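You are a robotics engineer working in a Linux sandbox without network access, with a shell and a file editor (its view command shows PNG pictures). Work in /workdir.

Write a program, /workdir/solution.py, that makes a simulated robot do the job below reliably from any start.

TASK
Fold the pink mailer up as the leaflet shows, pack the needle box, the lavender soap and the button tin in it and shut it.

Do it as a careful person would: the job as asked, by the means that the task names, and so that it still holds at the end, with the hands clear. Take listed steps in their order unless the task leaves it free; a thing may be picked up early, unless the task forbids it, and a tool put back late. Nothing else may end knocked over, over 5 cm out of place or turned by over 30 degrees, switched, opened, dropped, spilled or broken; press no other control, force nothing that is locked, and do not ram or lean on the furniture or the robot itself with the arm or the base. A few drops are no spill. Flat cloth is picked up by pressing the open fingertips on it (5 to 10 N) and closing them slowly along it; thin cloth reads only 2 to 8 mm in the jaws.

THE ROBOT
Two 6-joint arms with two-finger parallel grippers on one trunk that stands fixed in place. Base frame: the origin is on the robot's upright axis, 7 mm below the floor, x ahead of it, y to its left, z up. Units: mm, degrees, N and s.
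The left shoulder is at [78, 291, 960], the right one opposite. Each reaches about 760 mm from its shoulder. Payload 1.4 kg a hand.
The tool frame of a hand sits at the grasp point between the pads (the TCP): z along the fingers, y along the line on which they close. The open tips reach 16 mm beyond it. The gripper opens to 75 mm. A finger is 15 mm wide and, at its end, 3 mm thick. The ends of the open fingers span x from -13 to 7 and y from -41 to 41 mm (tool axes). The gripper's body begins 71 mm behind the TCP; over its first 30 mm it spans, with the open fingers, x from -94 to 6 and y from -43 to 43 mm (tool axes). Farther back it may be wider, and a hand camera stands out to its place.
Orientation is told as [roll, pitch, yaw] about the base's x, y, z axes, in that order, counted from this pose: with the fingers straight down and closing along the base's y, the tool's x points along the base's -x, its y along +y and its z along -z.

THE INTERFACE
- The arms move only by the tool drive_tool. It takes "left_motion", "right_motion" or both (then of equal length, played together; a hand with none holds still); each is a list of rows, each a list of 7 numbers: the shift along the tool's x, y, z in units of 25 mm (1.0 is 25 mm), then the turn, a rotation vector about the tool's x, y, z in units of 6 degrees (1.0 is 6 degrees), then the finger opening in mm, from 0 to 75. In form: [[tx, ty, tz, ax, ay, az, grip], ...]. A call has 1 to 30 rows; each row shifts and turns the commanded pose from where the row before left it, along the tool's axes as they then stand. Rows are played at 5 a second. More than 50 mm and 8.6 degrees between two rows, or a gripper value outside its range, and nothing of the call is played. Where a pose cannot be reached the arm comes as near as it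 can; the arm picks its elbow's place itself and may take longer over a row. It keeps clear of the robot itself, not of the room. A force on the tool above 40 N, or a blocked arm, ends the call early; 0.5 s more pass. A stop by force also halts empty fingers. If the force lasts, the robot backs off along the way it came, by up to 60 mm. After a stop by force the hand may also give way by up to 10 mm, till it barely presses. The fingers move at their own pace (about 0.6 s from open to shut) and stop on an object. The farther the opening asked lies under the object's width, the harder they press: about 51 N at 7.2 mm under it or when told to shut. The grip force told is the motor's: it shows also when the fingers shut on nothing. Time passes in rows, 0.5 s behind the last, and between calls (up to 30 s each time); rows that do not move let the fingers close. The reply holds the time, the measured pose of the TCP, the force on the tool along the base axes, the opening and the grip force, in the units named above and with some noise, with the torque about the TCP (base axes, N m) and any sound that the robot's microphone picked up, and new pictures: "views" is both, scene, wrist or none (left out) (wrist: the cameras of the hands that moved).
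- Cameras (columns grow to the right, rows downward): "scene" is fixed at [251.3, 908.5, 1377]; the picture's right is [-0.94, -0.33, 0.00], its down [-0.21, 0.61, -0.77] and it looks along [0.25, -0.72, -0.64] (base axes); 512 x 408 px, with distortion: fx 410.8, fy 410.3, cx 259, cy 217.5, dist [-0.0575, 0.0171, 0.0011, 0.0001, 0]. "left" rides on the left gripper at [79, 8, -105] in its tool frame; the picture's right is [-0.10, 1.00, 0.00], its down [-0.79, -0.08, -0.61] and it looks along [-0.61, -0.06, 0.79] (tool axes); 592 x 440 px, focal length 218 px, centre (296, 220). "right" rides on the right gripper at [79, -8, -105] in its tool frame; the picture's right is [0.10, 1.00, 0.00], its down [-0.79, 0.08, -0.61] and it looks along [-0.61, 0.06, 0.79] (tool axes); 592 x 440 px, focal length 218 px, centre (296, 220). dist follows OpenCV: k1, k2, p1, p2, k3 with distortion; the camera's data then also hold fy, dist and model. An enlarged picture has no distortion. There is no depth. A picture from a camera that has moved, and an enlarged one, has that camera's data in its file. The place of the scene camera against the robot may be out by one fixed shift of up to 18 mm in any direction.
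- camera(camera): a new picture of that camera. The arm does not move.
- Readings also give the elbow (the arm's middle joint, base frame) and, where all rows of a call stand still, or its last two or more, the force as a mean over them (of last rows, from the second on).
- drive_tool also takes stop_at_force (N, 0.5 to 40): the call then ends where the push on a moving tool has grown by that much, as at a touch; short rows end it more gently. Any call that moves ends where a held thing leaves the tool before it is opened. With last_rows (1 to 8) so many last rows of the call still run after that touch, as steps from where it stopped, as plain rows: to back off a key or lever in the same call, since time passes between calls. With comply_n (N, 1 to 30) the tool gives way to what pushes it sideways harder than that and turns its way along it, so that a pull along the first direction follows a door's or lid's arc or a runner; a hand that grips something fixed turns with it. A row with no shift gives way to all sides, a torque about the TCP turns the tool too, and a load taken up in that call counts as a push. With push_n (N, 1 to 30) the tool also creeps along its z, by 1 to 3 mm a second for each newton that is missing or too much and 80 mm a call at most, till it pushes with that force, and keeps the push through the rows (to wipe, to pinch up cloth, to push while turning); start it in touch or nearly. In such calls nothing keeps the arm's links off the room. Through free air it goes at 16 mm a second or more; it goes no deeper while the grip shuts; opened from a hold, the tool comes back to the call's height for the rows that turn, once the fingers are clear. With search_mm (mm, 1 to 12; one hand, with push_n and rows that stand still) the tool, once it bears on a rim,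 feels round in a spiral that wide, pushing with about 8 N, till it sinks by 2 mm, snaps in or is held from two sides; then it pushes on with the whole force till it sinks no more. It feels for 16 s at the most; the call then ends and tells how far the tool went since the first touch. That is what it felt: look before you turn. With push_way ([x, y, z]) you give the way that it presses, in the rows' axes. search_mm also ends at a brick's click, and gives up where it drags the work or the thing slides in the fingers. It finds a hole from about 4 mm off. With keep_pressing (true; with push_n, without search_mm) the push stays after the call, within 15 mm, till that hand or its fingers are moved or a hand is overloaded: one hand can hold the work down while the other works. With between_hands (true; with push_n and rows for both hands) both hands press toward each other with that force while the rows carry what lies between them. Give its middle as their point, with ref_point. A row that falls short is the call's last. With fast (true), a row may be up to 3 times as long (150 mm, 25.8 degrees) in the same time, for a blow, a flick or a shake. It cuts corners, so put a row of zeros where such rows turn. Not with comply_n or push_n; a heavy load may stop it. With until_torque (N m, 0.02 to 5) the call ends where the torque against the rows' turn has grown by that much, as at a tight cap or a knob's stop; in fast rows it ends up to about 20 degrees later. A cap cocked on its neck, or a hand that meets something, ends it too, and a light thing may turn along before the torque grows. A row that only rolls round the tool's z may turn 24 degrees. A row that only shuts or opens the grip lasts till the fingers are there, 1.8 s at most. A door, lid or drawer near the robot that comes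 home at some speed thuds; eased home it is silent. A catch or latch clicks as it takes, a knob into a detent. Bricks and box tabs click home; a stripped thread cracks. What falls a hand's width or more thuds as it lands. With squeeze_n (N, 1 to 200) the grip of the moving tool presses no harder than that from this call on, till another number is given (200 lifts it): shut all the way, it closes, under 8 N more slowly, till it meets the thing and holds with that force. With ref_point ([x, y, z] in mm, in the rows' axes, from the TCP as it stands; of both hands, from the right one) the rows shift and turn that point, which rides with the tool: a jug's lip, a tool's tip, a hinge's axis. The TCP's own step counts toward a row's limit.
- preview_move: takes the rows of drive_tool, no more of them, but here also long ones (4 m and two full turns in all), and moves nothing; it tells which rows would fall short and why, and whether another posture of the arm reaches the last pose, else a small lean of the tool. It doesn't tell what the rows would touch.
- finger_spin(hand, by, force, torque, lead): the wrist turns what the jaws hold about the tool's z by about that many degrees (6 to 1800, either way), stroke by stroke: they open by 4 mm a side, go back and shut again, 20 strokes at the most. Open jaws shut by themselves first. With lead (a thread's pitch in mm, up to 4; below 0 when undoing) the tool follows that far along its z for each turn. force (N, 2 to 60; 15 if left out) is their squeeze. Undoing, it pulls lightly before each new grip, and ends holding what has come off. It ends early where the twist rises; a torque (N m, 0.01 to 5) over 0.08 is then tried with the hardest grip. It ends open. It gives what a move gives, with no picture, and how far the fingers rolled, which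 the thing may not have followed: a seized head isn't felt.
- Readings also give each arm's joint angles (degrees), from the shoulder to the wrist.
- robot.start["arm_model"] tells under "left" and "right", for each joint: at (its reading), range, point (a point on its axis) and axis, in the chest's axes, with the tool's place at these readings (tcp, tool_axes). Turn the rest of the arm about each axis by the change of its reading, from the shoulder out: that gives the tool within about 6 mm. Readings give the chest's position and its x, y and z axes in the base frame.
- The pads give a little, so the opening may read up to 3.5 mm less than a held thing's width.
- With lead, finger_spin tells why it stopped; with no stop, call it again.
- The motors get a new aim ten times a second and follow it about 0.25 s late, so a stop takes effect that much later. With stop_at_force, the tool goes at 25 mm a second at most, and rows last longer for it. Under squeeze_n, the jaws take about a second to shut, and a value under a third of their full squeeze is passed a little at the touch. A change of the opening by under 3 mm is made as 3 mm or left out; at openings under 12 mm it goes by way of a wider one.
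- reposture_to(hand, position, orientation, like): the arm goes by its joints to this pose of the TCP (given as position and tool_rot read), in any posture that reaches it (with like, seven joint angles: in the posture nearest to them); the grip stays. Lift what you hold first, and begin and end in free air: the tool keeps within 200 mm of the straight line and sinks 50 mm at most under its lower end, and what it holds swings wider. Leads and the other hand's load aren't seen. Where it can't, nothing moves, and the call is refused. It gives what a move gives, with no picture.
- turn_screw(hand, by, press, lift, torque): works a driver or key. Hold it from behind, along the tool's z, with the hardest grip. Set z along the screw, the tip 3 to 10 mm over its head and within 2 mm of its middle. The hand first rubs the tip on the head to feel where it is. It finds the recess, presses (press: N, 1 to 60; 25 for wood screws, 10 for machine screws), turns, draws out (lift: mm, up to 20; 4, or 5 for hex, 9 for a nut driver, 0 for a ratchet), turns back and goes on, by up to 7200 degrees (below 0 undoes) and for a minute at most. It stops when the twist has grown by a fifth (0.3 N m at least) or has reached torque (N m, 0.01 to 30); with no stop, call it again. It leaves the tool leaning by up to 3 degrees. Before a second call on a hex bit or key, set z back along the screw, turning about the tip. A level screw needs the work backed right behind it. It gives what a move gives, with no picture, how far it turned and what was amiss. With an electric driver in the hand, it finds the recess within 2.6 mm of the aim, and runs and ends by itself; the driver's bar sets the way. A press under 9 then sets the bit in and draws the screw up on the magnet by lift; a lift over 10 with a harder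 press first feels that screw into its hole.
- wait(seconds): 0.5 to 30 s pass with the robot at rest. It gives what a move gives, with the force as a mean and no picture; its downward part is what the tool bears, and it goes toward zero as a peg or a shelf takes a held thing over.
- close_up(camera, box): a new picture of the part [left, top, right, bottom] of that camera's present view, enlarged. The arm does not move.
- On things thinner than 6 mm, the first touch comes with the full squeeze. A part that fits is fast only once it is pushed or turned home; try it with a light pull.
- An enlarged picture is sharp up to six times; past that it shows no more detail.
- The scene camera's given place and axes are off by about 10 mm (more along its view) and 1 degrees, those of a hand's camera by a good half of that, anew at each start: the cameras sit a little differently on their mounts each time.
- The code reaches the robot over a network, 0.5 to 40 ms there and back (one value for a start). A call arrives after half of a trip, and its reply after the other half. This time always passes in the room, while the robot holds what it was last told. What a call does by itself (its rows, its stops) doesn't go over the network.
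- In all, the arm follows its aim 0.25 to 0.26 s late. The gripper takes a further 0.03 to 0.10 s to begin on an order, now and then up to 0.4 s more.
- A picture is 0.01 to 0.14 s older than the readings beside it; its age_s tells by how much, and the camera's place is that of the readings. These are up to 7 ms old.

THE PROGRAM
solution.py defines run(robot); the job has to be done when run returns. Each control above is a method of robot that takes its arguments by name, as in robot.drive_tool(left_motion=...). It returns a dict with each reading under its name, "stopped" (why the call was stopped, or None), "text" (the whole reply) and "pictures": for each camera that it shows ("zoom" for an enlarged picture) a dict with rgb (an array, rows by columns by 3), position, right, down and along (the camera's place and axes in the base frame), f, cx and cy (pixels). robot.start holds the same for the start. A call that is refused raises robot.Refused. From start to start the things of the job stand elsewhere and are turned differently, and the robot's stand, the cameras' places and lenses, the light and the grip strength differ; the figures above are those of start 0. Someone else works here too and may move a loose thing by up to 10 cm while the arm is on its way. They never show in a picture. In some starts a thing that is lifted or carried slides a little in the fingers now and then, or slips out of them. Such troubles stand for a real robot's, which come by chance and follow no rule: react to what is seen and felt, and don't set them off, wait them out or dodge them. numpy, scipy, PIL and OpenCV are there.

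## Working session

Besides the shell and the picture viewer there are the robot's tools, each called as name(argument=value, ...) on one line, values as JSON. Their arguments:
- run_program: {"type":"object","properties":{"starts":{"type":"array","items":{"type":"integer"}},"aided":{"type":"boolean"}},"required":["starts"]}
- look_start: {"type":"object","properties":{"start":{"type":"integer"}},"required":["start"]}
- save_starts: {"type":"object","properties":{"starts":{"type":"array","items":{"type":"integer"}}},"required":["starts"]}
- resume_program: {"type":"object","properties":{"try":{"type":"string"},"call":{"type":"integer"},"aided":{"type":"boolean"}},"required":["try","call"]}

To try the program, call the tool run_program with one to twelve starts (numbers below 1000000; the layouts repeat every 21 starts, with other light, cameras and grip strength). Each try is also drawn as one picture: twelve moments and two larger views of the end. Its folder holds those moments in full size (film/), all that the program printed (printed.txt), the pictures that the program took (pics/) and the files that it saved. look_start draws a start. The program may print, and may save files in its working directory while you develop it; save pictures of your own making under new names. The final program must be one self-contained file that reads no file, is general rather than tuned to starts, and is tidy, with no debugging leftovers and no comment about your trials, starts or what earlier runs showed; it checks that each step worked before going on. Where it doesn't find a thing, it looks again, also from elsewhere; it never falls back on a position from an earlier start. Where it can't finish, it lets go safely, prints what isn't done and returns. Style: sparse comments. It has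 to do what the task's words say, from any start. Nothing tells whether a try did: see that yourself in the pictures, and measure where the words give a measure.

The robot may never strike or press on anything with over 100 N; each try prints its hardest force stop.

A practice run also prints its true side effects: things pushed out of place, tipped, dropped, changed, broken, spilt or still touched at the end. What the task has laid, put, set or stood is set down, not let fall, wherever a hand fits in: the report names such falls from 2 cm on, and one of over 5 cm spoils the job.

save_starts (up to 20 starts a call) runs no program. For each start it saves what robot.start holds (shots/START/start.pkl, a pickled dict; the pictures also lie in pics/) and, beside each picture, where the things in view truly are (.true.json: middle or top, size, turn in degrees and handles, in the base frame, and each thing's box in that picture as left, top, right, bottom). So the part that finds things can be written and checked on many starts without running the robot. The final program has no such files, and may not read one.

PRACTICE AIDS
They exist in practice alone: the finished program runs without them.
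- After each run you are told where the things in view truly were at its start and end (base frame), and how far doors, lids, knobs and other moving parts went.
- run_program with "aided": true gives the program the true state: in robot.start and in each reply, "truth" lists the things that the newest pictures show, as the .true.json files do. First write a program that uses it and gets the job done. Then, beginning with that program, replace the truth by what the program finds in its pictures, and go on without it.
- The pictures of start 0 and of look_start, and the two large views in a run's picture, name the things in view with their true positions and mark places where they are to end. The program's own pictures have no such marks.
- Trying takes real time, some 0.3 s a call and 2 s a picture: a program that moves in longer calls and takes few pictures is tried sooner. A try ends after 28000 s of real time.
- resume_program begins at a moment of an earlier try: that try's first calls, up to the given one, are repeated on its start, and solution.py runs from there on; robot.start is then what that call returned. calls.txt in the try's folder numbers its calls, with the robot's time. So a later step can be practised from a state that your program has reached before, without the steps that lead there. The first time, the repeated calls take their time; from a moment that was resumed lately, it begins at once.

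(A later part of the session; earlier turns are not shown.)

resume_program(try="123_start58", call=115, aided=true)

```text
start 58: the program ran to its end; ended at 337 s after 20 calls; force stops 0; side effects: none; picture: runs/124_start58/film.png
truly, at the start (base frame, mm): pink mailer middle [457.0, 249.0, 743.0], turned 156.0 degrees; needle box middle [520.0, -233.0, 758.0], turned 21.0 degrees; pink mailer inside top [455.0, 245.0, 745.0], turned 156.0 degrees; lavender soap middle [492.0, -142.0, 758.0], turned 12.0 degrees; button tin middle [547.0, -324.0, 758.0], turned 17.0 degrees; pink mailer right lid wing middle [277.0, 128.0, 743.0], turned to 0.0 degrees (shut 90.0, open 0.0); pink mailer right back ear middle [310.0, 215.0, 743.0], turned to 0.0 degrees (shut 90.0, open 0.0); pink mailer lid middle [381.0, 81.0, 743.0], turned to -0.0 degrees (shut 90.0, open 0.0); pink mailer back wall middle [419.0, 164.0, 743.0], turned to -0.0 degrees (shut 90.0, open 0.0); pink mailer tuck flap middle [346.0, 1.0, 743.0], turned to -0.0 degrees (shut 90.0, open 0.0); pink mailer right outer wall middle [334.0, 304.0, 743.0], turned to -0.0 degrees (shut 90.0, open 0.0); pink mailer right wall top middle [297.0, 321.0, 743.0], turned to 0.0 degrees (shut 90.0, open 0.0); pink mailer right inner wall middle [261.0, 337.0, 743.0], turned to 0.0 degrees (shut 90.0, open 0.0); pink mailer left lid wing middle [486.0, 35.0, 743.0], turned to 0.0 degrees (shut 90.0, open 0.0); pink mailer left back ear middle [529.0, 116.0, 743.0], turned to 0.0 degrees (shut 90.0, open 0.0); pink mailer right front ear middle [385.0, 382.0, 743.0], turned to -0.0 degrees (shut 90.0, open 0.0)
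truly, at the end (base frame, mm): pink mailer middle [403.0, 103.0, 743.0], turned -168.0 degrees; needle box middle [520.0, -233.0, 758.0], turned 21.0 degrees; pink mailer inside top [404.0, 99.0, 745.0], turned -168.0 degrees; lavender soap middle [492.0, -142.0, 758.0], turned 12.0 degrees; button tin middle [547.0, -324.0, 758.0], turned 17.0 degrees; pink mailer front wall middle [384.0, 192.0, 754.0], turned to 17.8 degrees (shut 90.0, open 0.0); pink mailer lid middle [442.0, -75.0, 758.0], turned to 16.0 degrees (shut 90.0, open 0.0); pink mailer right lid wing middle [330.0, -99.0, 758.0], turned to 0.4 degrees (shut 90.0, open 0.0); pink mailer tuck flap middle [460.0, -157.0, 782.0], turned to 0.8 degrees (shut 90.0, open 0.0); pink mailer back wall middle [423.0, 12.0, 743.0], turned to -0.4 degrees (shut 90.0, open 0.0); pink mailer right back ear middle [305.0, -12.0, 743.0], turned to 0.0 degrees (shut 90.0, open 0.0); pink mailer left front ear middle [502.0, 217.0, 754.0], turned to 0.0 degrees (shut 90.0, open 0.0); pink mailer right front ear middle [267.0, 166.0, 754.0], turned to 0.0 degrees (shut 90.0, open 0.0); pink mailer left lid wing middle [553.0, -50.0, 758.0], turned to -0.0 degrees (shut 90.0, open 0.0); pink mailer right outer wall middle [271.0, 75.0, 744.0], turned to 0.3 degrees (shut 90.0, open 0.0); pink mailer left outer wall middle [535.0, 132.0, 744.0], turned to 0.3 degrees (shut 90.0, open 0.0)
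truly, parts that move: pink mailer right lid wing turns from 90 (shut) to 0 (open) degrees: 0 at the start, -2.2 to 0.4 on the way, 0.4 at the end; pink mailer right back ear turns from 90 (shut) to 0 (open) degrees: 0 at the start, 0 to 0 on the way, 0 at the end; pink mailer lid turns from 90 (shut) to 0 (open) degrees: -0 at the start, -0 to 43.4 on the way, 16 at the end; pink mailer back wall turns from 90 (shut) to 0 (open) degrees: -0 at the start, -0.4 to 12.1 on the way, -0.4 at the end; pink mailer tuck flap turns from 90 (shut) to 0 (open) degrees: -0 at the start, -0 to 8.3 on the way, 0.8 at the end; pink mailer right outer wall turns from 90 (shut) to 0 (open) degrees: -0 at the start, -0 to 1 on the way, 0.3 at the end; pink mailer right wall top turns from 90 (shut) to 0 (open) degrees: 0 at the start, -5.6 to 0.8 on the way, 0.8 at the end; pink mailer right inner wall turns from 90 (shut) to 0 (open) degrees: 0 at the start, 0 to 0 on the way, 0 at the end
== 135 [403, 103, 743] y-168 front=18 lid=16
DONE
```

```bash
cd /workdir; cut -c1-200 runs/124_start58/log.txt | head -40; cat /tmp/walkall.txt; sed -n 1,42p src/55_strokes.py
```

```text
table 742.847296033661 [401.3  93.1 744.2]
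plan 5 right       [  30.  -108.     1.4] z [ 0.  0. -1.] x [ 1.  -0.3  0. ] [-18.  35. 113.  32.   0. -14.] -1
      [100.9 236.   -1. ] z [-0.4 -0.4 -0.9] x [ 0.1 -0.9  0.4] [  7.  27. 148. -16.  22.  90.] -1
      [ 93.5 214.8  -1. ] z [-0.4 -0.4 -0.9] x [ 0.1 -0.9  0.4] [ 12.  28. 147. -18.  20.  95.] -1
      [ 90.7 205.   21.2] z [-0.5 -0.4 -0.8] x [ 0.1 -0.9  0.4] [ 13.  26. 157. -38.  21.  99.] -1
      [ 90.6 193.6  81. ] z [-0.5 -0.4 -0.8] x [ 0.3 -0.9  0.2] [ 16.   6. 153. -15.  19.  87.] -1
      [ 89.2 159.7 139.2] z [-0.5 -0.4 -0.8] x [ 0.3 -0.9  0.2] [ 24.  -5. 146.   2.  14.  93.] -1
      [ 88.4 112.9 187.6] z [-0.5 -0.4 -0.8] x [ 0.3 -0.9  0.2] [ 34.  -8. 136.  13.   8. 101.] -1
      [ 88.4  59.3 223.3] z [-0.5 -0.4 -0.8] x [ 0.3 -0.9  0.2] [ 44.  -5. 125.  21.   2. 109.] -1
116 tip [ 72.1 166.8 172.8] aim [ 69.5 167.8 173.7] F [ 5.3  1.2 -0.6] T [-0.09, -0.07, -0.09] q [ 16.  18. 105.  43.  40.  37.] L [0.  0.6 9.6]
117 tip [ 72.1 166.8 172.8] aim [ 69.5 167.8 173.7] F [ 4.   1.5 -0.1] T [-0.07, -0.01, -0.04] q [ 16.  18. 105.  43.  40.  37.] L [ 2.1 -1.1 15.2]
118 tip [ 97.6 237.4  10.3] aim [100.9 236.   11.6] F [-3.4 -1.3  3.6] T [0.03, 0.0, 0.03] q [  8.  23. 147. -15.  24.  93.] L [ 3.1 -0.5 17.4]
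119 tip [106.1 235.6   8.1] aim [100.9 236.   11.6] F [ 2.5 -0.3 -3.1] T [-0.09, -0.06, -0.01] q [  8.  23. 148. -15.  24.  93.] L [ 2.9 -0.1 15.9]
120 tip [ 98.9 235.   11.9] aim [100.9 236.   11.6] F [-0.2 -1.7 -3.4] T [-0.02, -0.06, 0.01] q [  8.  23. 147. -14.  24.  93.] L [ 2.  -2.  15.6]
121 tip [ 96.2 234.8  -0.1] aim [100.9 236.   -1. ] F [-2.1 -2.   3.4] T [-0.1, 0.07, 0.01] q [  8.  27. 147. -19.  24.  94.] L [ 1.9 -1.4 15.8]
122 tip [ 94.7 229.5  -1.2] aim [ 93.5 214.8  -1. ] F [ -7.5 -16.6  17.2] T [-0.2, 0.13, 0.02] q [ 10.  26. 147. -19.  22.  98.] L [ 0.3 -0.5 15.7]
123 tip [ 90.1 221.6  16.5] aim [ 90.7 205.   21.2] F [ 1.4 -8.5 -1.2] T [-0.03, 0.04, 0.01] q [ 13.  24. 156. -37.  20. 102.] L [-1.1  1.  15.9]
124 tip [ 79.5 195.3  86.7] aim [ 90.6 193.6  81. ] F [ 0.4 -1.5 -3.2] T [-0.04, -0.05, -0.05] q [ 17.   6. 151. -19.  20.  90.] L [ 0.3  1.  17.9]
125 tip [ 78.9 156.4 149. ] aim [ 89.2 159.7 139.2] F [ 1.4 -1.4 -4.1] T [0.07, -0.07, 0.1] q [ 25.  -6. 144.  -3.  16.  96.] L [ 0.3 -0.2 17.1]
126 tip [ 82.  114.5 192.1] aim [ 88.4 112.9 187.6] F [ 1.3 -1.4 -2.7] T [0.01, -0.05, 0.03] q [ 34.  -9. 135.  10.  10. 104.] L [ 0.7  0.4 17.3]
127 tip [ 85.3  63.8 224.3] aim [ 88.4  59.3 223.3] F [-2.4 -5.3 -2. ] T [0.05, -0.08, 0.02] q [ 44.  -6. 125.  18.   4. 111.] L [ 0.1  1.3 17.6]
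128 tip [ 86.4  60.5 225.6] aim [ 88.4  59.3 223.3] F [-1.9 -5.2 -2.1] T [-0.02, -0.01, 0.04] q [ 45.  -6. 124.  19.   3. 112.] L [ 0.1 -0.3 17. ]
129 tip [100.4 233.5  -0.2] aim [100.9 236.   -1. ] F [ 1.6  0.9 -2.6] T [-0.04, -0.06, -0.08] q [  8.  26. 148. -20.  24.  94.] L [ 0.4  0.7 14.5]
130 tip [101.7 233.5  -0.1] aim [100.9 236.   -1. ] F [ 1.5  0.8 -2.8] T [-0.06, -0.05, -0.07] q [  8.  26. 148. -19.  24.  94.] L [ 0.6 -0.1 -2.4]
131 tip [102.  233.5  -0.1] aim [100.9 236.   -1. ] F [ 2.7  1.3 -2.9] T [-0.04, -0.03, -0.1] q [  8.  26. 148. -19.  24.  94.] L [ 0.4 -0.2 -2.4]
132 tip [ 47.8 143.2 178.5] aim [ 48.9 145.  177.1] F [-5.1 -1.7 -0.4] T [-0.1, -0.03, -0.04] q [19. 22. 99. 42. 40. 41.] L [ 0.9 -0.1 -2.7]
== 135 [403, 103, 743] y-168 front=18 lid=16
DONE
1 1392s cpu 40 shifts 8
0 1435s cpu 41 shifts 10 fold_earf1=28
3 1436s cpu 51 shifts 9
2 1518s cpu 75 shifts 12 stand_lid=42
4 1338s cpu 42 shifts 6
5 1351s cpu 36 shifts 7
6 1488s cpu 58 shifts 13
7 1463s cpu 50 shifts 10
8 1294s cpu 35 shifts 5
9 1267s cpu 31 shifts 4
10 1251s cpu 29 shifts 4
11 1314s cpu 42 shifts 5
12 1274s cpu 31 shifts 4
13 1312s cpu 37 shifts 6
15 1428s cpu 58 shifts 9
14 1630s cpu 84 shifts 18 fold_earb1=37
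16 1365s cpu 49 shifts 7
17 1412s cpu 46 shifts 8
19 1403s cpu 45 shifts 9
18 1524s cpu 51 shifts 12 fold_earb1=30
20 1303s cpu 34 shifts 6
# ---------------------------------------------------------------- strokes

def thickness(tools, ways, length=13):
    """How far the end of the shut fingers stands out one way, for each attitude."""
    end = HAND[HAND[:, 2] >= -length]
    return (np.einsum('...ij,...i->...j', tools, ways) @ end[:, :3].T + end[:, 3]).max(-1, keepdims=True)


def beyond(values, limit, scale):
    return (np.maximum(values - limit, 0) / scale) ** 2


def rim(shape, edge):
    """A point on a panel's edge, the way out of the panel there and the way in which the panel folds."""
    panel, point, outward = edge
    place, axes = shape.on(panel, *point)
    return place, axes @ unit(vec(*outward, 0)), axes[:, 2]


def behind(shape, edge, force=0, gap=0, reach=13, **more):
    """A stroke's point with the fingertips behind a panel, bearing on its edge or just inside of it."""
    place, outward, normal = rim(shape, edge)

    def slope(tools):
        return np.maximum(np.degrees(np.arctan2(-tools[..., 2] @ normal, -tools[..., 2] @ outward)), 0)

    def at(tools):
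        angle = slope(tools)[..., None]
        face, back = cos(angle) * normal - sin(angle) * outward, cos(angle) * outward + sin(angle) * normal
        tip = place - back * reach - face * (thickness(tools, face, reach) + CARD / 2 + gap)
        sunk = np.maximum(shape.table + 1 + thickness(tools, -Z) - tip[..., 2:], 0)
        return tip + back * sunk / np.maximum(back[..., 2:], 0.3)

    def wish(tools):
        return beyond(slope(tools), 45, 10) + beyond(-tools[..., 0] @ normal, 0.2, 0.12)

    point = dict(at=at, wish=wish, shape=shape, step=10)
    if gap <= 0:
        point.update(push=force * normal, touch=[edge[0], PANELS[edge[0]][0]])
    return dict(point, **more)
```

```bash
cd /workdir && python3 - <<'E'
exec(open('exp/ed.py').read())
sub('src/55_strokes.py',"""    place, outward, normal = rim(shape, edge)

    def slope(tools):""","""    place, outward, normal = rim(shape, edge)
    lowest = shape.table + np.clip(0.4 * (place[2] - shape.table) - 4, 1, 7)

    def slope(tools):""")
sub('src/55_strokes.py',"np.maximum(shape.table + 1 + thickness(tools, -Z)","np.maximum(lowest + thickness(tools, -Z)")
E
grep -h -o "TROUBLE [a-z ]*" runs/1{16,18,20,23}_start*/log.txt | sort | uniq -c | sort -rn; grep -h ">> pack" runs/123_start*/log.txt | cut -c1-200 | head -40
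```

```text
     15 TROUBLE row 
     10 TROUBLE the hands do not reach
      9 TROUBLE the needle box is not seen in the mailer
      9 TROUBLE stopped in row 
      6 TROUBLE the mailer is not to be seen
      4 TROUBLE the right hand does not reach 
      4 TROUBLE the hand does not reach the lavender soap
      3 TROUBLE a hand finds no free way
      2 TROUBLE the needle box is not where it was
      2 TROUBLE the needle box is not in the fingers
      2 TROUBLE the lavender soap is not where it was
      2 TROUBLE the lavender soap is not seen in the mailer
      2 TROUBLE the button tin is not in the fingers
      1 TROUBLE an inner wall does not go down
>> pack needle box    best pose [380 245 -70] 6 4
>> pack lavender soap    best pose [395 -25 -90] 4 1
>> pack button tin plan 11 right   off [-3. -2.  3.] 15 held [ 0.  4. -2.] above [-1.  3. -1.] slip [-3.  0. -2.] drift [-1. -1.  0.] put [-1.  8. 27.] -14 2 == 715 [394, -27, 750] y-91  TIN[-1.  8. 2
>> pack needle box plan 2 right   off [ 2.  5. -3.] 0 held [-5.  2. -4.] above [ 3.  3. -3.] slip [ 0.  5. -4.] drift [2. 4. 0.] put [-31.   3.   9.] 1 0 == 537 [420, 30, 750] y-90  BOX[-31.   3.   9.
>> pack lavender soap plan 4 right   off [ 3.  9. -3.] 0 held [ 3.  3. -3.] above [ 9.  3. -7.] slip [ 0. -3. -4.] drift [2. 5. 0.] put [29.  4. 10.] -1 0 == 572 [421, 31, 750] y-90  SOAP[29.  4. 10.]
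>> pack button tin plan 1 right   off [5. 4. 2.] -90 held [-3.  3. -4.] above [-1.  2. -1.] slip [-2.  0. -1.] drift [-4. -0.  0.] put [ 1.  5. 27.] -84 2 == 606  TIN[ 1.  5. 27.]
>> pack needle box plan 4 right   off [ 0.  4. -1.] -1 held [-1.  3.  0.] above [ 9.  4. -0.] slip [-1.  2. -4.] drift [1. 5. 0.] put [-28.  -2.   9.] 2 0 == 572 [437, 98, 748] y-83  BOX[-28.  -2.   9
>> pack lavender soap plan 4 right   off [ 3.  6. -3.] 2 held [ 3.  8. -2.] above [ 9.  6. -3.] slip [ 0. -1. -4.] drift [3. 4. 0.] put [30.  3. 10.] 0 0 == 606 [438, 99, 748] y-83  SOAP[30.  3. 10.]
>> pack button tin plan 2 right   off [2. 0. 2.] -60 held [ 9.  4. -4.] above [ 3. -1.  3.] slip [-1.  0. -2.] drift [-11.  -3.   0.] put [-2.  7. 26.] -20 2 == 639  TIN[-2.  7. 26.]
>> pack needle box plan 2 right   off [-8.  2. -5.] 0 held [-3.  8. -8.] above [ 5.  6. -7.] slip [ 0.  1. -4.] drift [3. 2. 0.] put [-29.   1.  10.] 1 0 == 557 [414, 39, 743] y-89  BOX[-29.   1.  10.
>> pack lavender soap    best pose [380 245 -70] 11 2
>> pack button tin plan 16 right   off [-8. -2. -1.] -30 held [-3.  4. -3.] above [11.  1. -4.] slip [ 2.  0. -3.] drift [-9. -1.  0.] put [-0. 11. 27.] 75 2 == 637 [378, 245, 743] y-69  TIN[-0. 11. 2
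>> pack needle box plan 2 right   off [2. 4. 1.] -1 held [ 0.  0. -2.] above [ 3.  1. -5.] slip [ 0.  2. -3.] drift [0. 1. 0.] put [-30.  -1.  10.] -1 0 == 525  BOX[-30.  -1.  10.]
>> pack lavender soap plan 2 right   off [ 4.  8. -1.] -1 held [ 4.  1. -6.] above [ 6.  2. -9.] slip [-0. -3. -0.] drift [1. 3. 0.] put [30.  3. 10.] -1 0 == 556  SOAP[30.  3. 10.]
>> pack button tin plan 2 right   off [5. 3. 5.] 60 held [1. 5. 1.] above [ 4.  0. -2.] slip [ 1.  0. -2.] drift [-5. -1.  0.] put [-0.  9. 27.] -62 2 == 589  TIN[-0.  9. 27.]
>> pack needle box plan 4 right   off [-7. 12. -3.] 0 held [ 1.  1. -6.] above [ 5.  1. -5.] slip [ 0.  2. -3.] drift [1. 2. 0.] put [-33.  -3.  10.] 1 0 == 594 [414, 93, 748] y-89  BOX[-33.  -3.  10.
>> pack lavender soap plan 2 right   off [-9.  9. -4.] -3 held [-1.  1. -5.] above [ 4.  3. -7.] slip [ 0.  2. -1.] drift [3. 4. 0.] put [32.  4. 10.] -1 0 == 632 [414, 94, 748] y-89  SOAP[32.  4. 10.
>> pack button tin plan 1 left   off [-5. -7.  5.] 15 held [11. -9.  1.] above [ 9. -4. -2.] slip [-7. -0.  1.] drift [3. 2. 0.] put [-2.  8. 27.] -80 2 == 666  TIN[-2.  8. 27.]
>> pack needle box    best pose [380 245 -70] 16 4
>> pack lavender soap    best pose [410  35 -90] 2 2
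>> pack button tin    best pose [395 -25 -90] 3 1
>> pack needle box    best pose [380 245 -70] 6 2
>> pack lavender soap    best pose None 13 29
>> pack lavender soap    best pose None 13 29
>> pack button tin plan 5 left   off [13.  3.  4.] -15 held [16. -8. -4.] above [ 8. -1. -5.] slip [-8. -0. -2.] drift [ 1. -1.  0.] put [ 1.  8. 26.] -82 2 == 685  TIN[ 1.  8. 26.]
>> pack needle box plan 2 right   off [-2.  3. -4.] -1 held [  5.   1. -11.] above [ 6.  3. -8.] slip [ 0.  0. -0.] drift [2. 2. 0.] put [-33.   2.  10.] -1 0 == 520  BOX[-33.   2.  10.]
>> pack lavender soap plan 2 right   off [-9.  5. -1.] -1 held [ 3.  0. -8.] above [ 2.  2. -6.] slip [ 0.  2. -0.] drift [2. 3. 0.] put [30.  7. 10.] -1 0 == 553  SOAP[30.  7. 10.]
>> pack button tin plan 1 right   off [-2.  0.  5.] -30 held [-1.  3. -2.] above [-4.  3.  1.] slip [-4.  0. -3.] drift [-3. -0.  0.] put [-3.  8. 27.] 7 2 == 586  TIN[-3.  8. 27.]
>> pack needle box plan 2 right   off [-6.  7. -3.] -6 held [-3. -2. -3.] above [ 7.  5. -4.] slip [ 0.  3. -2.] drift [3. 6. 0.] put [-28.  -1.   9.] -5 0 == 625 [399, 84, 732] y-90  BOX[-28.  -1.   
>> pack lavender soap plan 3 right   off [10.  7. -3.] 0 held [ 7.  3. -6.] above [10.  5. -8.] slip [-0. -6. -1.] drift [2. 3. 0.] put [32.  3. 10.] -1 0 == 660  SOAP[32.  3. 10.]
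>> pack button tin plan 1 left   off [-1. -5.  3.] 15 held [ 7. -5.  1.] above [ 5. -4. -2.] slip [-1. -0. -0.] drift [3. 1. 0.] put [-2.  9. 26.] 80 2 == 693  TIN[-2.  9. 26.] ~ tuck=10(5)
```

```bash
cd /workdir && cat src/42_table.py; grep -n "class Thing" -A45 src/30_model.py; grep -n "def carrying" -A22 src/55_strokes.py
```

```text
# ---------------------------------------------------------------- the table and the things on it

CELL, BOARD = 4, 8.0
COMPASS = np.array([heading(angle)[:2] for angle in range(0, 360, 15)]).T


def cells(points):
    return tuple(np.moveaxis(np.clip((points[..., :2] + [0, 750]) / CELL + 0.5, 0, [249, 399]).astype(int), -1, 0))


class Table:
    """The table top: where it ends, where the low board lies on it and where anything tall stands."""

    def __init__(self, views, blank, things):
        self.height, self.things = blank.table, things
        grid, shades = table_grid(self.height, CELL), []
        for view in views:
            pixels = view.project(grid + BOARD * Z)
            tones, clear = view.sample(pixels), view.clear(pixels)
            if (clear & is_wood(tones)).sum() > 2000:
                tones -= np.median(tones[clear & is_wood(tones)], 0)
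                shades.append(np.where(clear[..., None] & (tones[..., 2:] > -0.7), tones[..., :2], 9))
        shades = np.sort(shades, 0)
        median = np.take_along_axis(shades, (shades < 9).sum(0, keepdims=True) // 2, 0)[0]
        pink, warm = np.moveaxis(cv2.medianBlur(median, 3), 2, 0)
        wood, covered = (abs(pink) < 0.06) & (abs(warm - 0.05) < 0.12), blank.distance(grid) < 12
        middle = (grid[..., 0] < 480) & (abs(grid[..., 1] - 150) < 400) & ~covered
        self.offset, self.inward = front_edge(grid[middle], wood[middle])
        top = self.inland(grid) > 12
        near = np.zeros_like(top)
        for thing in things:
            thing.middle = brightest_spot(thing, views, grid[top & (grid[..., 0] < 800)] + (BOARD + 9) * Z)
            near |= np.linalg.norm(grid - thing.middle, axis=2) < 125
        strange = top & ~wood & ~covered
        taken = ndimage.binary_dilation(ndimage.binary_opening(strange, iterations=4), np.ones((3, 3)), 3, strange)
        self.low, self.tall = (CELL * ndimage.distance_transform_edt(~chart) - 4 for chart in (
            taken, ndimage.binary_opening(taken & ~near & (grid[..., 0] > 600), iterations=4)))

    def inland(self, points):
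        return points @ self.inward - self.offset

    def room(self, points):
        """How far points are from everything on the table but the mailer."""
        index = cells(points)
        gaps = np.hypot(self.low[index], np.maximum(points[..., 2] - self.height - BOARD, 0))
        for thing in self.things:
            if not thing.packed:
                gaps = np.minimum(gaps, thing.distance(points))
        return np.minimum(gaps, self.tall[index])

    def lack(self, mailer, poses):
        """By how many mm the mailer would lack room, or a stand for its floor, in each of some poses."""
        def placed(points):
            return points @ np.swapaxes(spin(Z, poses[..., 2]), -1, -2) + poses[..., None, :] * [1, 1, 0]

        turns, shifts = (each[EDGE_PANEL[::5]] for each in mailer.moved(0, 0, 0).placements())
        outline = shifts + np.einsum('nij,nj->ni', turns, EDGE_POINT[::5])
        feet = np.array([(u, v, 0) for u in (-80, 80) for v in (-50, 50)])
        room = np.min([self.room(placed(part)).min(-1) for part in np.array_split(outline, 1 + poses.size // 2000)], 0)
        return np.maximum(18 - room, 20 - self.inland(placed(feet)).min(-1))


def front_edge(spots, wood):
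    """The line that best parts the wood from what lies before it: its offset and the way across it."""
    lines = []
    for way in map(heading, range(-35, 36)):
        counts, marks = np.histogram(spots @ way, 200, (-200, 600), weights=2.0 * wood - 1)
        lines += zip(np.cumsum(counts), marks[1:], itertools.repeat(way))
    return min(lines, key=lambda line: line[0])[1:]


def brightest_spot(thing, views, spots):
    """Of some spots, the one round which a thing's colour is seen the most."""
    votes = np.zeros((250, 400))
    for view in views:
        pixels = view.project(spots)
        seen = view.within(pixels)
        columns, rows = pixels[seen].round().astype(int).T
        votes[cells(spots[seen])] += thing.colour(*view.tones[rows, columns].T)
    return spots[ndimage.gaussian_filter(votes, 5)[cells(spots)].argmax()]


def outlines_of(thing, view, within):
    """How far each patch of a thing's colour near its last place reaches in each direction of a picture."""
    pink, warm, bright = np.moveaxis(view.tones, 2, 0)
    coloured, glare = thing.colour(pink, warm, bright), (pink - warm > -0.1) & (pink < 0.2) & (bright > 4.4)
    outlines, core = [], coloured | thing.round & (bright - warm > 5.5)
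    for mask in coloured, ndimage.binary_propagation(core, mask=ndimage.binary_closing(coloured | glare)):
        mask = cv2.morphologyEx(mask.astype(np.uint8), cv2.MORPH_CLOSE, np.ones((5, 5)))
        for contour in cv2.findContours(mask, cv2.RETR_EXTERNAL, cv2.CHAIN_APPROX_SIMPLE)[0]:
            pixels = cv2.convexHull(contour)[:, 0]
            ground = view.ground(pixels, thing.middle[2])
            share = cv2.contourArea(ground[:, :2].astype(np.float32)) / thing.size[:2].prod()
            if 0.45 < share < 2.4 and np.linalg.norm(ground.mean(0) - thing.middle) < within and view.within(pixels).all():
                outlines.append((pixels @ COMPASS).max(0) + 1.6)
    return outlines


def locate(thing, views, within, lean=np.eye(3)):
    """Fit a thing's place to the pictures that show it whole and near its last place; returns whether any did."""
    def fit(*outlines):
        def errors(values):
            corners = values[:3] + thing.corners @ (lean @ turn(Z * values[3])).T
            return np.concatenate([(view.project(corners) @ COMPASS).max(0) - reach for view, reach in outlines])

        view, reach = outlines[0]
        fits = [np.r_[view.ground(COMPASS @ reach / 12, thing.middle[2]), yaw] for yaw in range(0, 180, 15)]
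        values = prior = min(fits, key=lambda each: abs(errors(each)).sum())
        for _ in range(4):
            values = improve(errors, values, prior, vec(30, 30, 4, 0 if thing.round else 30), 1.0)[0]
        return np.sqrt(np.mean(errors(values) ** 2)) / (1.2 + 1.5 * view.f[0] / np.linalg.norm(values[:3] - view.eye)), values

    best = []
    for view in views:
        misfits = [(fit((view, outline))[0], tuple(outline)) for outline in outlines_of(thing, view, within)]
        best += [(view, vec(*outline)) for misfit, outline in sorted(misfits)[:1] if misfit < 1]
    if best:
        values = fit(*best)[1]
        thing.middle, thing.yaw = values[:3], values[3]
    return bool(best)


197:class Thing:
198-    """One of the things to pack: its size, its place in the mailer, its colour and where it was last seen."""
199-
200-    def __init__(self, name, size, slot, colour):
201-        self.name, self.size, self.slot, self.colour = name, vec(*size), slot, colour
202-        self.round = size[0] == size[1]
203-        self.middle, self.yaw, self.packed = None, 0.0, False
204-        rim = [heading(angle) for angle in range(0, 360, 15)] if self.round else [X + Y, X - Y, Y - X, -X - Y]
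205-        self.corners = np.vstack([rim + Z, rim - Z]) * self.size / 2
206-
207-    @property
208-    def axes(self):
209-        return turn(Z * self.yaw)
210-
211-    def distance(self, points):
212-        spots = (points - self.middle) @ self.axes
213-        if self.round:
214-            spots = np.linalg.norm(spots[..., :2], axis=-1, keepdims=True) * X + spots * Z
215-        return box_distance(spots, 0, self.size / 2)
216-
217-
218-def things_to_pack():
219-    def green(pink, warm, bright):
220-        return (pink < -0.32) & (warm > -0.15) & (bright > 3.1)
221-
222-    def purple(pink, warm, bright):
223-        return (pink > 0.3) & (pink - 1.5 * warm > 0.32) & (bright > 3.5)
224-
225-    def blue(pink, warm, bright):
226-        return (warm < -0.16) & (pink > -0.25) & (pink < 0.15 - 0.4 * warm) & (bright - warm > 3.7)
227-
228-    # The lid's wings and tuck come down along the walls: the things keep well off these, the tin on the other two.
229-    return [Thing('needle box', (85, 45, 16), (-31, 5, 10), green), Thing('lavender soap', (75, 50, 17), (29, 8, 10), purple),
230-            Thing('button tin', (51, 51, 17), (0, 8, 26), blue)]
231-
146:def carrying(shape, thing, yaw, last_yaw):
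147-    """A stroke that takes a thing by its sides, across a yaw, and sets it down turned in its place in the mailer."""
148-    def lean(tools):
149-        return (angle_to(tools @ vec(sin(15), 0, cos(15)), -Z) / 18) ** 2
150-
151-    def point(place, yaw, opening, steady=900, **more):
152-        return dict(at=place, options=pinching(heading(yaw + 90), (-8, 0, 8)), shape=shape, grip=thing.size[1] + opening,
153-                    steady=steady, step=14, wish=lean, touch=['floor', 'front', 'back'], **more)
154-
155-    def hidden(tools):
156-        corners = thing.middle + thing.corners[::3 if thing.round else 1] @ thing.axes.T
157-        return np.any([shape.cast(corner, grasp + 54 * Z + tools @ EYE - corner) < 1 for corner in corners], 0)
158-
159-    grasp = vec(*thing.middle[:2], shape.table + BOARD + 3)
160-    return [dict(point(grasp + 54 * Z, yaw, 20), wish=lambda tools: lean(tools) + 18 * hidden(tools)),
161-            point(grasp, yaw, 20, 25),
162-            point(shape.at(*thing.slot[:2], 106), last_yaw, 0, 25, turned=turn(Z * (last_yaw - yaw)), roll=360),
163-            point(shape.at(*thing.slot) - 4.5 * Z, last_yaw, 7)]
164-
165-
166-def forking(shape, side):
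167-    """A stroke in which one finger sweeps a wing round onto the lid, and the other then meets it from behind."""
168-    corner, axes = shape.on('lid', side * 87, 192)
```

```bash
cd /workdir && grep -H "not where it was\|not in the fingers" runs/1{04,16,18,20,23}_start*/log.txt | cut -c1-260; grep -l "!\[" runs/123_start*/log.txt; grep -h -o "[A-Z]*!\[[^]]*\]" runs/123_start*/log.txt; ls runs/121_start42; cat runs/121_start42/printed.txt | head
```

```text
runs/116_start20/log.txt:TROUBLE the needle box is not in the fingers
runs/118_start36/log.txt:>> pack needle box plan 4 right TROUBLE the needle box is not where it was
runs/118_start38/log.txt:>> pack needle box plan 3 right TROUBLE the needle box is not where it was
runs/118_start38/log.txt:held [33.  3. 42.] TROUBLE the button tin is not in the fingers
runs/118_start40/log.txt:plan 18 right   off [-11.  -2.  -1.] 45 held [45. 13. 35.] TROUBLE the button tin is not in the fingers
runs/120_start27/log.txt:TROUBLE the needle box is not in the fingers
runs/120_start49/log.txt:plan 21 left TROUBLE the lavender soap is not where it was
runs/123_start70/log.txt:plan 19 left TROUBLE the lavender soap is not where it was
calls.txt
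film
film.png
pics
printed.txt
solution.py
The mailer is folded, packed and shut.
```

```bash
cd /workdir && for s in 118_start36 118_start38 118_start40 120_start27 120_start49 123_start70; do echo "-- $s"; grep -B1 -A3 "not where it was\|not in the fingers" runs/$s/log.txt | cut -c1-230; done
```

```text
-- 118_start36
== 515 
>> pack needle box plan 4 right TROUBLE the needle box is not where it was
== 531 
>> pack needle box plan 4 right   off [ 6.  1. -3.] 0 held [ 7. -2. -8.] above [ 9.  0. -5.] slip [-2.  0. -4.] drift [2. 4. 0.] put [-51.   2.   9.] 2 0 == 565 [391, 108, 748] y-91 
>> pack lavender soap plan 11 right   off [ 8. -2. -3.] 0 held [  7.  -2. -12.] above [ 9.  3. -9.] slip [ 0. -3. -0.] drift [1. 3. 0.] put [56.  1. 10.] 0 0 == 597 
-- 118_start38
== 512 
>> pack needle box plan 3 right TROUBLE the needle box is not where it was
== 527 
>> pack needle box plan 4 right   off [ 1.  5. -2.] -2 held [ 12.   3. -10.] above [17.  2. -5.] slip [-2. -4. -5.] drift [1. 5. 0.] put [-54.   3.  10.] 3 0 TROUBLE the needle box is not seen in the mailer
== 564 [400, 161, 742] y-78 
--
plan 20 right   off [3. 7. 1.] 15    ## STOP 631 stopped in row 11 (right hand): the held thing left the tool; the commanded pose is now the measured one
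held [33.  3. 42.] TROUBLE the button tin is not in the fingers
== 642 
>> pack button tin    best pose None 14 29
plan 20 right   off [2. 3. 3.] 75 held [ 3.  3. -3.] above [ 2.  3. -1.] slip [ 1.  0. -1.] drift [-5. -2.  0.] put [-3.  2. 10.] 39 0 == 673 
-- 118_start40
>> pack button tin    best pose None 12 29
plan 18 right   off [-11.  -2.  -1.] 45 held [45. 13. 35.] TROUBLE the button tin is not in the fingers
== 632 
>> pack button tin    best pose None 11 29
plan 17 right   off [-13.  -3.  -1.] -120 held [-2.  6. -5.] above [ 1.  1. -4.] slip [-1. -0. -2.] drift [-4. -3.  0.] put [ 0.  0. 10.] -52 0 == 666 
-- 120_start27
plan 4 right   off [ 1. -2. -1.] 0 held [10.  1. -4.]    ## STOP 562 stopped in row 7 (right hand): the held thing left the tool; the commanded pose is now the measured one
TROUBLE the needle box is not in the fingers
== 570 
>> pack needle box plan 4 right   off [ 3.  0. -2.] 1 held [ 9.  2. -3.] above [13. -3. -3.] slip [-2. -3. -5.] drift [-5.  2.  0.] put [-55.   3.  10.] 2 0 TROUBLE the needle box is not seen in the mailer
== 606 [381, 240, 742] y-70 
-- 120_start49
   best pose None 15 29
plan 21 left TROUBLE the lavender soap is not where it was
== 563 
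>> pack lavender soap    best pose None 16 29
plan 22 left   off [10.  4.  5.] 1 held [ 13. -10.  -5.] above [ 8. -1. -5.] slip [ 1. -6. -3.] drift [-4. -0.  0.] put [51.  9. 10.] -1 0 == 600 
-- 123_start70
>> pack lavender soap    best pose None 13 29
plan 19 left TROUBLE the lavender soap is not where it was
== 617 [394, 239, 733] y-69 front=89
>> pack lavender soap    best pose None 13 29
plan 19 left   off [23. 10.  7.] -1 held [ 14. -27.  -0.] above [ 9. -1. -6.] slip [ 0. -6. -3.] drift [-2.  1.  0.] put [31.  7. 10.] -2 0 == 650  SOAP[31.  7. 10.]
```

```bash
cd /workdir && ./build.sh exp/full.py && OMP_NUM_THREADS=1 python3 exp/walk.py 16 9 && mkdir -p bak/125 && cp src/*.py bak/125/
```

```text
9 1266s cpu 25 shifts 4
16 1364s cpu 41 shifts 7
```

run_program(starts=[98,87,86,90,91,94,99,102,84,100,93,104], aided=true)

```text
start 98: the program ran to its end; ended at 2217 s after 965 calls; force stops 0; side effects: none; picture: runs/125_start98/film.png
truly, at the start (base frame, mm): pink mailer middle [331.0, 326.0, 740.0], turned -72.0 degrees; needle box middle [515.0, -26.0, 755.0], turned -94.0 degrees; pink mailer inside top [334.0, 328.0, 742.0], turned -72.0 degrees; lavender soap middle [609.0, -39.0, 755.0], turned -103.0 degrees; button tin middle [421.0, -12.0, 755.0], turned -98.0 degrees; pink mailer front wall middle [242.0, 298.0, 740.0], turned to 0.0 degrees (shut 90.0, open 0.0); pink mailer back wall middle [419.0, 355.0, 740.0], turned to -0.0 degrees (shut 90.0, open 0.0); pink mailer right front ear middle [281.0, 184.0, 740.0], turned to -0.0 degrees (shut 90.0, open 0.0); pink mailer right outer wall middle [373.0, 198.0, 740.0], turned to -0.0 degrees (shut 90.0, open 0.0); pink mailer left front ear middle [206.0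, 412.0, 740.0], turned to -0.0 degrees (shut 90.0, open 0.0); pink mailer left outer wall middle [289.0, 455.0, 740.0], turned to -0.0 degrees (shut 90.0, open 0.0); pink mailer right back ear middle [455.0, 241.0, 740.0], turned to 0.0 degrees (shut 90.0, open 0.0); pink mailer left back ear middle [380.0, 469.0, 740.0], turned to 0.0 degrees (shut 90.0, open 0.0); pink mailer right wall top middle [385.0, 160.0, 740.0], turned to 0.0 degrees (shut 90.0, open 0.0); pink mailer left wall top middle [276.0, 493.0, 740.0], turned to 0.0 degrees (shut 90.0, open 0.0); pink mailer right inner wall middle [397.0, 123.0, 740.0], turned to 0.0 degrees (shut 90.0, open 0.0)
truly, at the end (base frame, mm): pink mailer left wall top middle [347.0, 280.0, 813.0], turned to 90.6 degrees (shut 90.0, open 0.0); pink mailer left outer wall middle [345.0, 283.0, 777.0], turned to 89.6 degrees (shut 90.0, open 0.0); pink mailer left lid wing middle [353.0, 273.0, 784.0], turned to 92.5 degrees (shut 90.0, open 0.0); pink mailer left inner wall middle [349.0, 277.0, 777.0], turned to 88.9 degrees (shut 90.0, open 0.0); pink mailer lid middle [395.0, 197.0, 811.0], turned to 91.4 degrees (shut 90.0, open 0.0); pink mailer back wall middle [443.0, 225.0, 777.0], turned to 91.0 degrees (shut 90.0, open 0.0); pink mailer tuck flap middle [347.0, 170.0, 776.0], turned to 88.3 degrees (shut 90.0, open 0.0); pink mailer front wall middle [345.0, 169.0, 777.0], turned to 89.3 degrees (shut 90.0, open 0.0); pink mailer right wall top middle [442.0, 115.0, 813.0], turned to 93.5 degrees (shut 90.0, open 0.0); pink mailer right lid wing middle [439.0, 123.0, 784.0], turned to 89.8 degrees (shut 90.0, open 0.0); pink mailer right inner wall middle [440.0, 118.0, 777.0], turned to 86.0 degrees (shut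 90.0, open 0.0); pink mailer right outer wall middle [443.0, 112.0, 777.0], turned to 89.6 degrees (shut 90.0, open 0.0)
truly, parts that move: pink mailer front wall turns from 90 (shut) to 0 (open) degrees: 0 at the start, 0 to 150.3 on the way, 89.3 at the end; pink mailer back wall turns from 90 (shut) to 0 (open) degrees: -0 at the start, -0 to 145.3 on the way, 91 at the end; pink mailer right front ear turns from 90 (shut) to 0 (open) degrees: -0 at the start, -39.8 to 145.3 on the way, 89.5 at the end; pink mailer right outer wall turns from 90 (shut) to 0 (open) degrees: -0 at the start, -2.6 to 90.7 on the way, 89.6 at the end; pink mailer left front ear turns from 90 (shut) to 0 (open) degrees: -0 at the start, -39.8 to 145.3 on the way, 89.5 at the end; pink mailer left outer wall turns from 90 (shut) to 0 (open) degrees: -0 at the start, -0 to 90.3 on the way, 89.6 at the end; pink mailer right back ear turns from 90 (shut) to 0 (open) degrees: 0 at the start, -23.4 to 145.4 on the way, 89.5 at the end; pink mailer left back ear turns from 90 (shut) to 0 (open) degrees: 0 at the start, -23.4 to 144.8 on the way, 89.5 at the end
The mailer is folded, packed and shut.
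DONE

start 87: the program ran to its end; ended at 1881 s after 845 calls; force stops 0; side effects: none; picture: runs/125_start87/film.png
truly, at the start (base frame, mm): pink mailer middle [438.0, 219.0, 747.0], turned -35.0 degrees; needle box middle [556.0, -175.0, 761.0], turned -98.0 degrees; pink mailer inside top [440.0, 222.0, 748.0], turned -35.0 degrees; lavender soap middle [649.0, -195.0, 762.0], turned -107.0 degrees; button tin middle [464.0, -155.0, 762.0], turned -102.0 degrees; pink mailer left front ear middle [287.0, 212.0, 747.0], turned to -0.0 degrees (shut 90.0, open 0.0); pink mailer front wall middle [385.0, 143.0, 747.0], turned to 0.0 degrees (shut 90.0, open 0.0); pink mailer left outer wall middle [327.0, 296.0, 747.0], turned to -0.0 degrees (shut 90.0, open 0.0); pink mailer left wall top middle [294.0, 318.0, 747.0], turned to 0.0 degrees (shut 90.0, open 0.0); pink mailer right front ear middle [485.0, 75.0, 747.0], turned to -0.0 degrees (shut 90.0, open 0.0); pink mailer left inner wall middle [262.0, 341.0, 747.0], turned to 0.0 degrees (shut 90.0, open 0.0); pink mailer left back ear middle [391.0, 363.0, 747.0], turned to 0.0 degrees (shut 90.0, open 0.0); pink mailer right outer wall middle [549.0, 142.0, 747.0], turned to -0.0 degrees (shut 90.0, open 0.0); pink mailer back wall middle [491.0, 295.0, 747.0], turned to -0.0 degrees (shut 90.0, open 0.0); pink mailer right wall top middle [582.0, 119.0, 747.0], turned to 0.0 degrees (shut 90.0, open 0.0); pink mailer right back ear middle [589.0, 226.0, 747.0], turned to 0.0 degrees (shut 90.0, open 0.0)
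truly, at the end (base frame, mm): pink mailer left wall top middle [371.0, 217.0, 820.0], turned to 88.2 degrees (shut 90.0, open 0.0); pink mailer left outer wall middle [369.0, 220.0, 784.0], turned to 89.6 degrees (shut 90.0, open 0.0); pink mailer left lid wing middle [376.0, 210.0, 790.0], turned to 89.7 degrees (shut 90.0, open 0.0); pink mailer lid middle [408.0, 129.0, 817.0], turned to 91.4 degrees (shut 90.0, open 0.0); pink mailer back wall middle [459.0, 150.0, 783.0], turned to 91.0 degrees (shut 90.0, open 0.0); pink mailer tuck flap middle [358.0, 108.0, 782.0], turned to 88.3 degrees (shut 90.0, open 0.0); pink mailer front wall middle [355.0, 107.0, 783.0], turned to 89.3 degrees (shut 90.0, open 0.0); narrow cream board middle [561.0, -167.0, 749.0], turned -106.0 degrees; pink mailer right wall top middle [444.0, 41.0, 820.0], turned to 93.1 degrees (shut 90.0, open 0.0)
truly, parts that move: pink mailer left front ear turns from 90 (shut) to 0 (open) degrees: -0 at the start, -54.4 to 143.8 on the way, 89.5 at the end; pink mailer front wall turns from 90 (shut) to 0 (open) degrees: 0 at the start, 0 to 154.2 on the way, 89.3 at the end; pink mailer left outer wall turns from 90 (shut) to 0 (open) degrees: -0 at the start, -0 to 90.4 on the way, 89.6 at the end; pink mailer left wall top turns from 90 (shut) to 0 (open) degrees: 0 at the start, -0.2 to 90.7 on the way, 88.2 at the end; pink mailer right front ear turns from 90 (shut) to 0 (open) degrees: -0 at the start, -53.5 to 142.4 on the way, 89.5 at the end; pink mailer left inner wall turns from 90 (shut) to 0 (open) degrees: 0 at the start, 0 to 129.4 on the way, 91.3 at the end; pink mailer left back ear turns from 90 (shut) to 0 (open) degrees: 0 at the start, -23.2 to 142 on the way, 89.5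 at the end; pink mailer right outer wall turns from 90 (shut) to 0 (open) degrees: -0 at the start, -3.7 to 92.2 on the way, 89.6 at the end
The mailer is folded, packed and shut.
DONE

start 86: the program ran to its end; ended at 2197 s after 921 calls; force stops 0; side effects: none; picture: runs/125_start86/film.png
truly, at the start (base frame, mm): pink mailer middle [360.0, 378.0, 744.0], turned -66.0 degrees; needle box middle [606.0, 18.0, 759.0], turned -10.0 degrees; pink mailer inside top [364.0, 379.0, 746.0], turned -66.0 degrees; lavender soap middle [628.0, 110.0, 759.0], turned -19.0 degrees; button tin middle [583.0, -74.0, 759.0], turned -14.0 degrees; pink mailer front wall middle [276.0, 339.0, 744.0], turned to 0.0 degrees (shut 90.0, open 0.0); pink mailer right front ear middle [326.0, 230.0, 744.0], turned to -0.0 degrees (shut 90.0, open 0.0); pink mailer left front ear middle [227.0, 449.0, 744.0], turned to -0.0 degrees (shut 90.0, open 0.0); pink mailer right outer wall middle [416.0, 255.0, 744.0], turned to -0.0 degrees (shut 90.0, open 0.0); pink mailer right wall top middle [432.0, 218.0, 744.0], turned to 0.0 degrees (shut 90.0, open 0.0); pink mailer left outer wall middle [305.0, 501.0, 744.0], turned to -0.0 degrees (shut 90.0, open 0.0); pink mailer back wall middle [445.0, 416.0, 744.0], turned to -0.0 degrees (shut 90.0, open 0.0); pink mailer right inner wall middle [448.0, 183.0, 744.0], turned to 0.0 degrees (shut 90.0, open 0.0); pink mailer right back ear middle [493.0, 306.0, 744.0], turned to 0.0 degrees (shut 90.0, open 0.0); pink mailer left wall top middle [288.0, 537.0, 744.0], turned to 0.0 degrees (shut 90.0, open 0.0); pink mailer left back ear middle [394.0, 525.0, 744.0], turned to 0.0 degrees (shut 90.0, open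 0.0)
truly, at the end (base frame, mm): pink mailer right wall top middle [433.0, -174.0, 817.0], turned to 93.0 degrees (shut 90.0, open 0.0); pink mailer right front ear middle [401.0, -177.0, 780.0], turned to 89.5 degrees (shut 90.0, open 0.0); pink mailer right outer wall middle [433.0, -178.0, 781.0], turned to 89.6 degrees (shut 90.0, open 0.0); pink mailer right inner wall middle [433.0, -171.0, 781.0], turned to 86.4 degrees (shut 90.0, open 0.0); pink mailer right lid wing middle [434.0, -164.0, 788.0], turned to 93.3 degrees (shut 90.0, open 0.0); pink mailer lid middle [425.0, -79.0, 815.0], turned to 91.5 degrees (shut 90.0, open 0.0); pink mailer front wall middle [368.0, -84.0, 781.0], turned to 89.4 degrees (shut 90.0, open 0.0); pink mailer tuck flap middle [371.0, -84.0, 780.0], turned to 88.1 degrees (shut 90.0, open 0.0); pink mailer back wall middle [481.0, -75.0, 781.0], turned to 90.9 degrees (shut 90.0, open 0.0); pink mailer left wall top middle [417.0, 15.0, 817.0], turned to 91.2 degrees (shut 90.0, open 0.0)
truly, parts that move: pink mailer front wall turns from 90 (shut) to 0 (open) degrees: 0 at the start, 0 to 148 on the way, 89.4 at the end; pink mailer right front ear turns from 90 (shut) to 0 (open) degrees: -0 at the start, -30.4 to 145.1 on the way, 89.5 at the end; pink mailer left front ear turns from 90 (shut) to 0 (open) degrees: -0 at the start, -30.4 to 145.4 on the way, 90 at the end; pink mailer right outer wall turns from 90 (shut) to 0 (open) degrees: -0 at the start, -0 to 92.2 on the way, 89.6 at the end; pink mailer right wall top turns from 90 (shut) to 0 (open) degrees: 0 at the start, -1.7 to 94.8 on the way, 93 at the end; pink mailer left outer wall turns from 90 (shut) to 0 (open) degrees: -0 at the start, -0 to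 90.4 on the way, 89.6 at the end; pink mailer back wall turns from 90 (shut) to 0 (open) degrees: -0 at the start, -1.1 to 140.5 on the way, 90.9 at the end; pink mailer right inner wall turns from 90 (shut) to 0 (open) degrees: 0 at the start, 0 to 134.3 on the way, 86.4 at the end
The mailer is folded, packed and shut.
DONE

start 90: the program ran to its end; ended at 2172 s after 903 calls; force stops 0; side effects: none; picture: runs/125_start90/film.png
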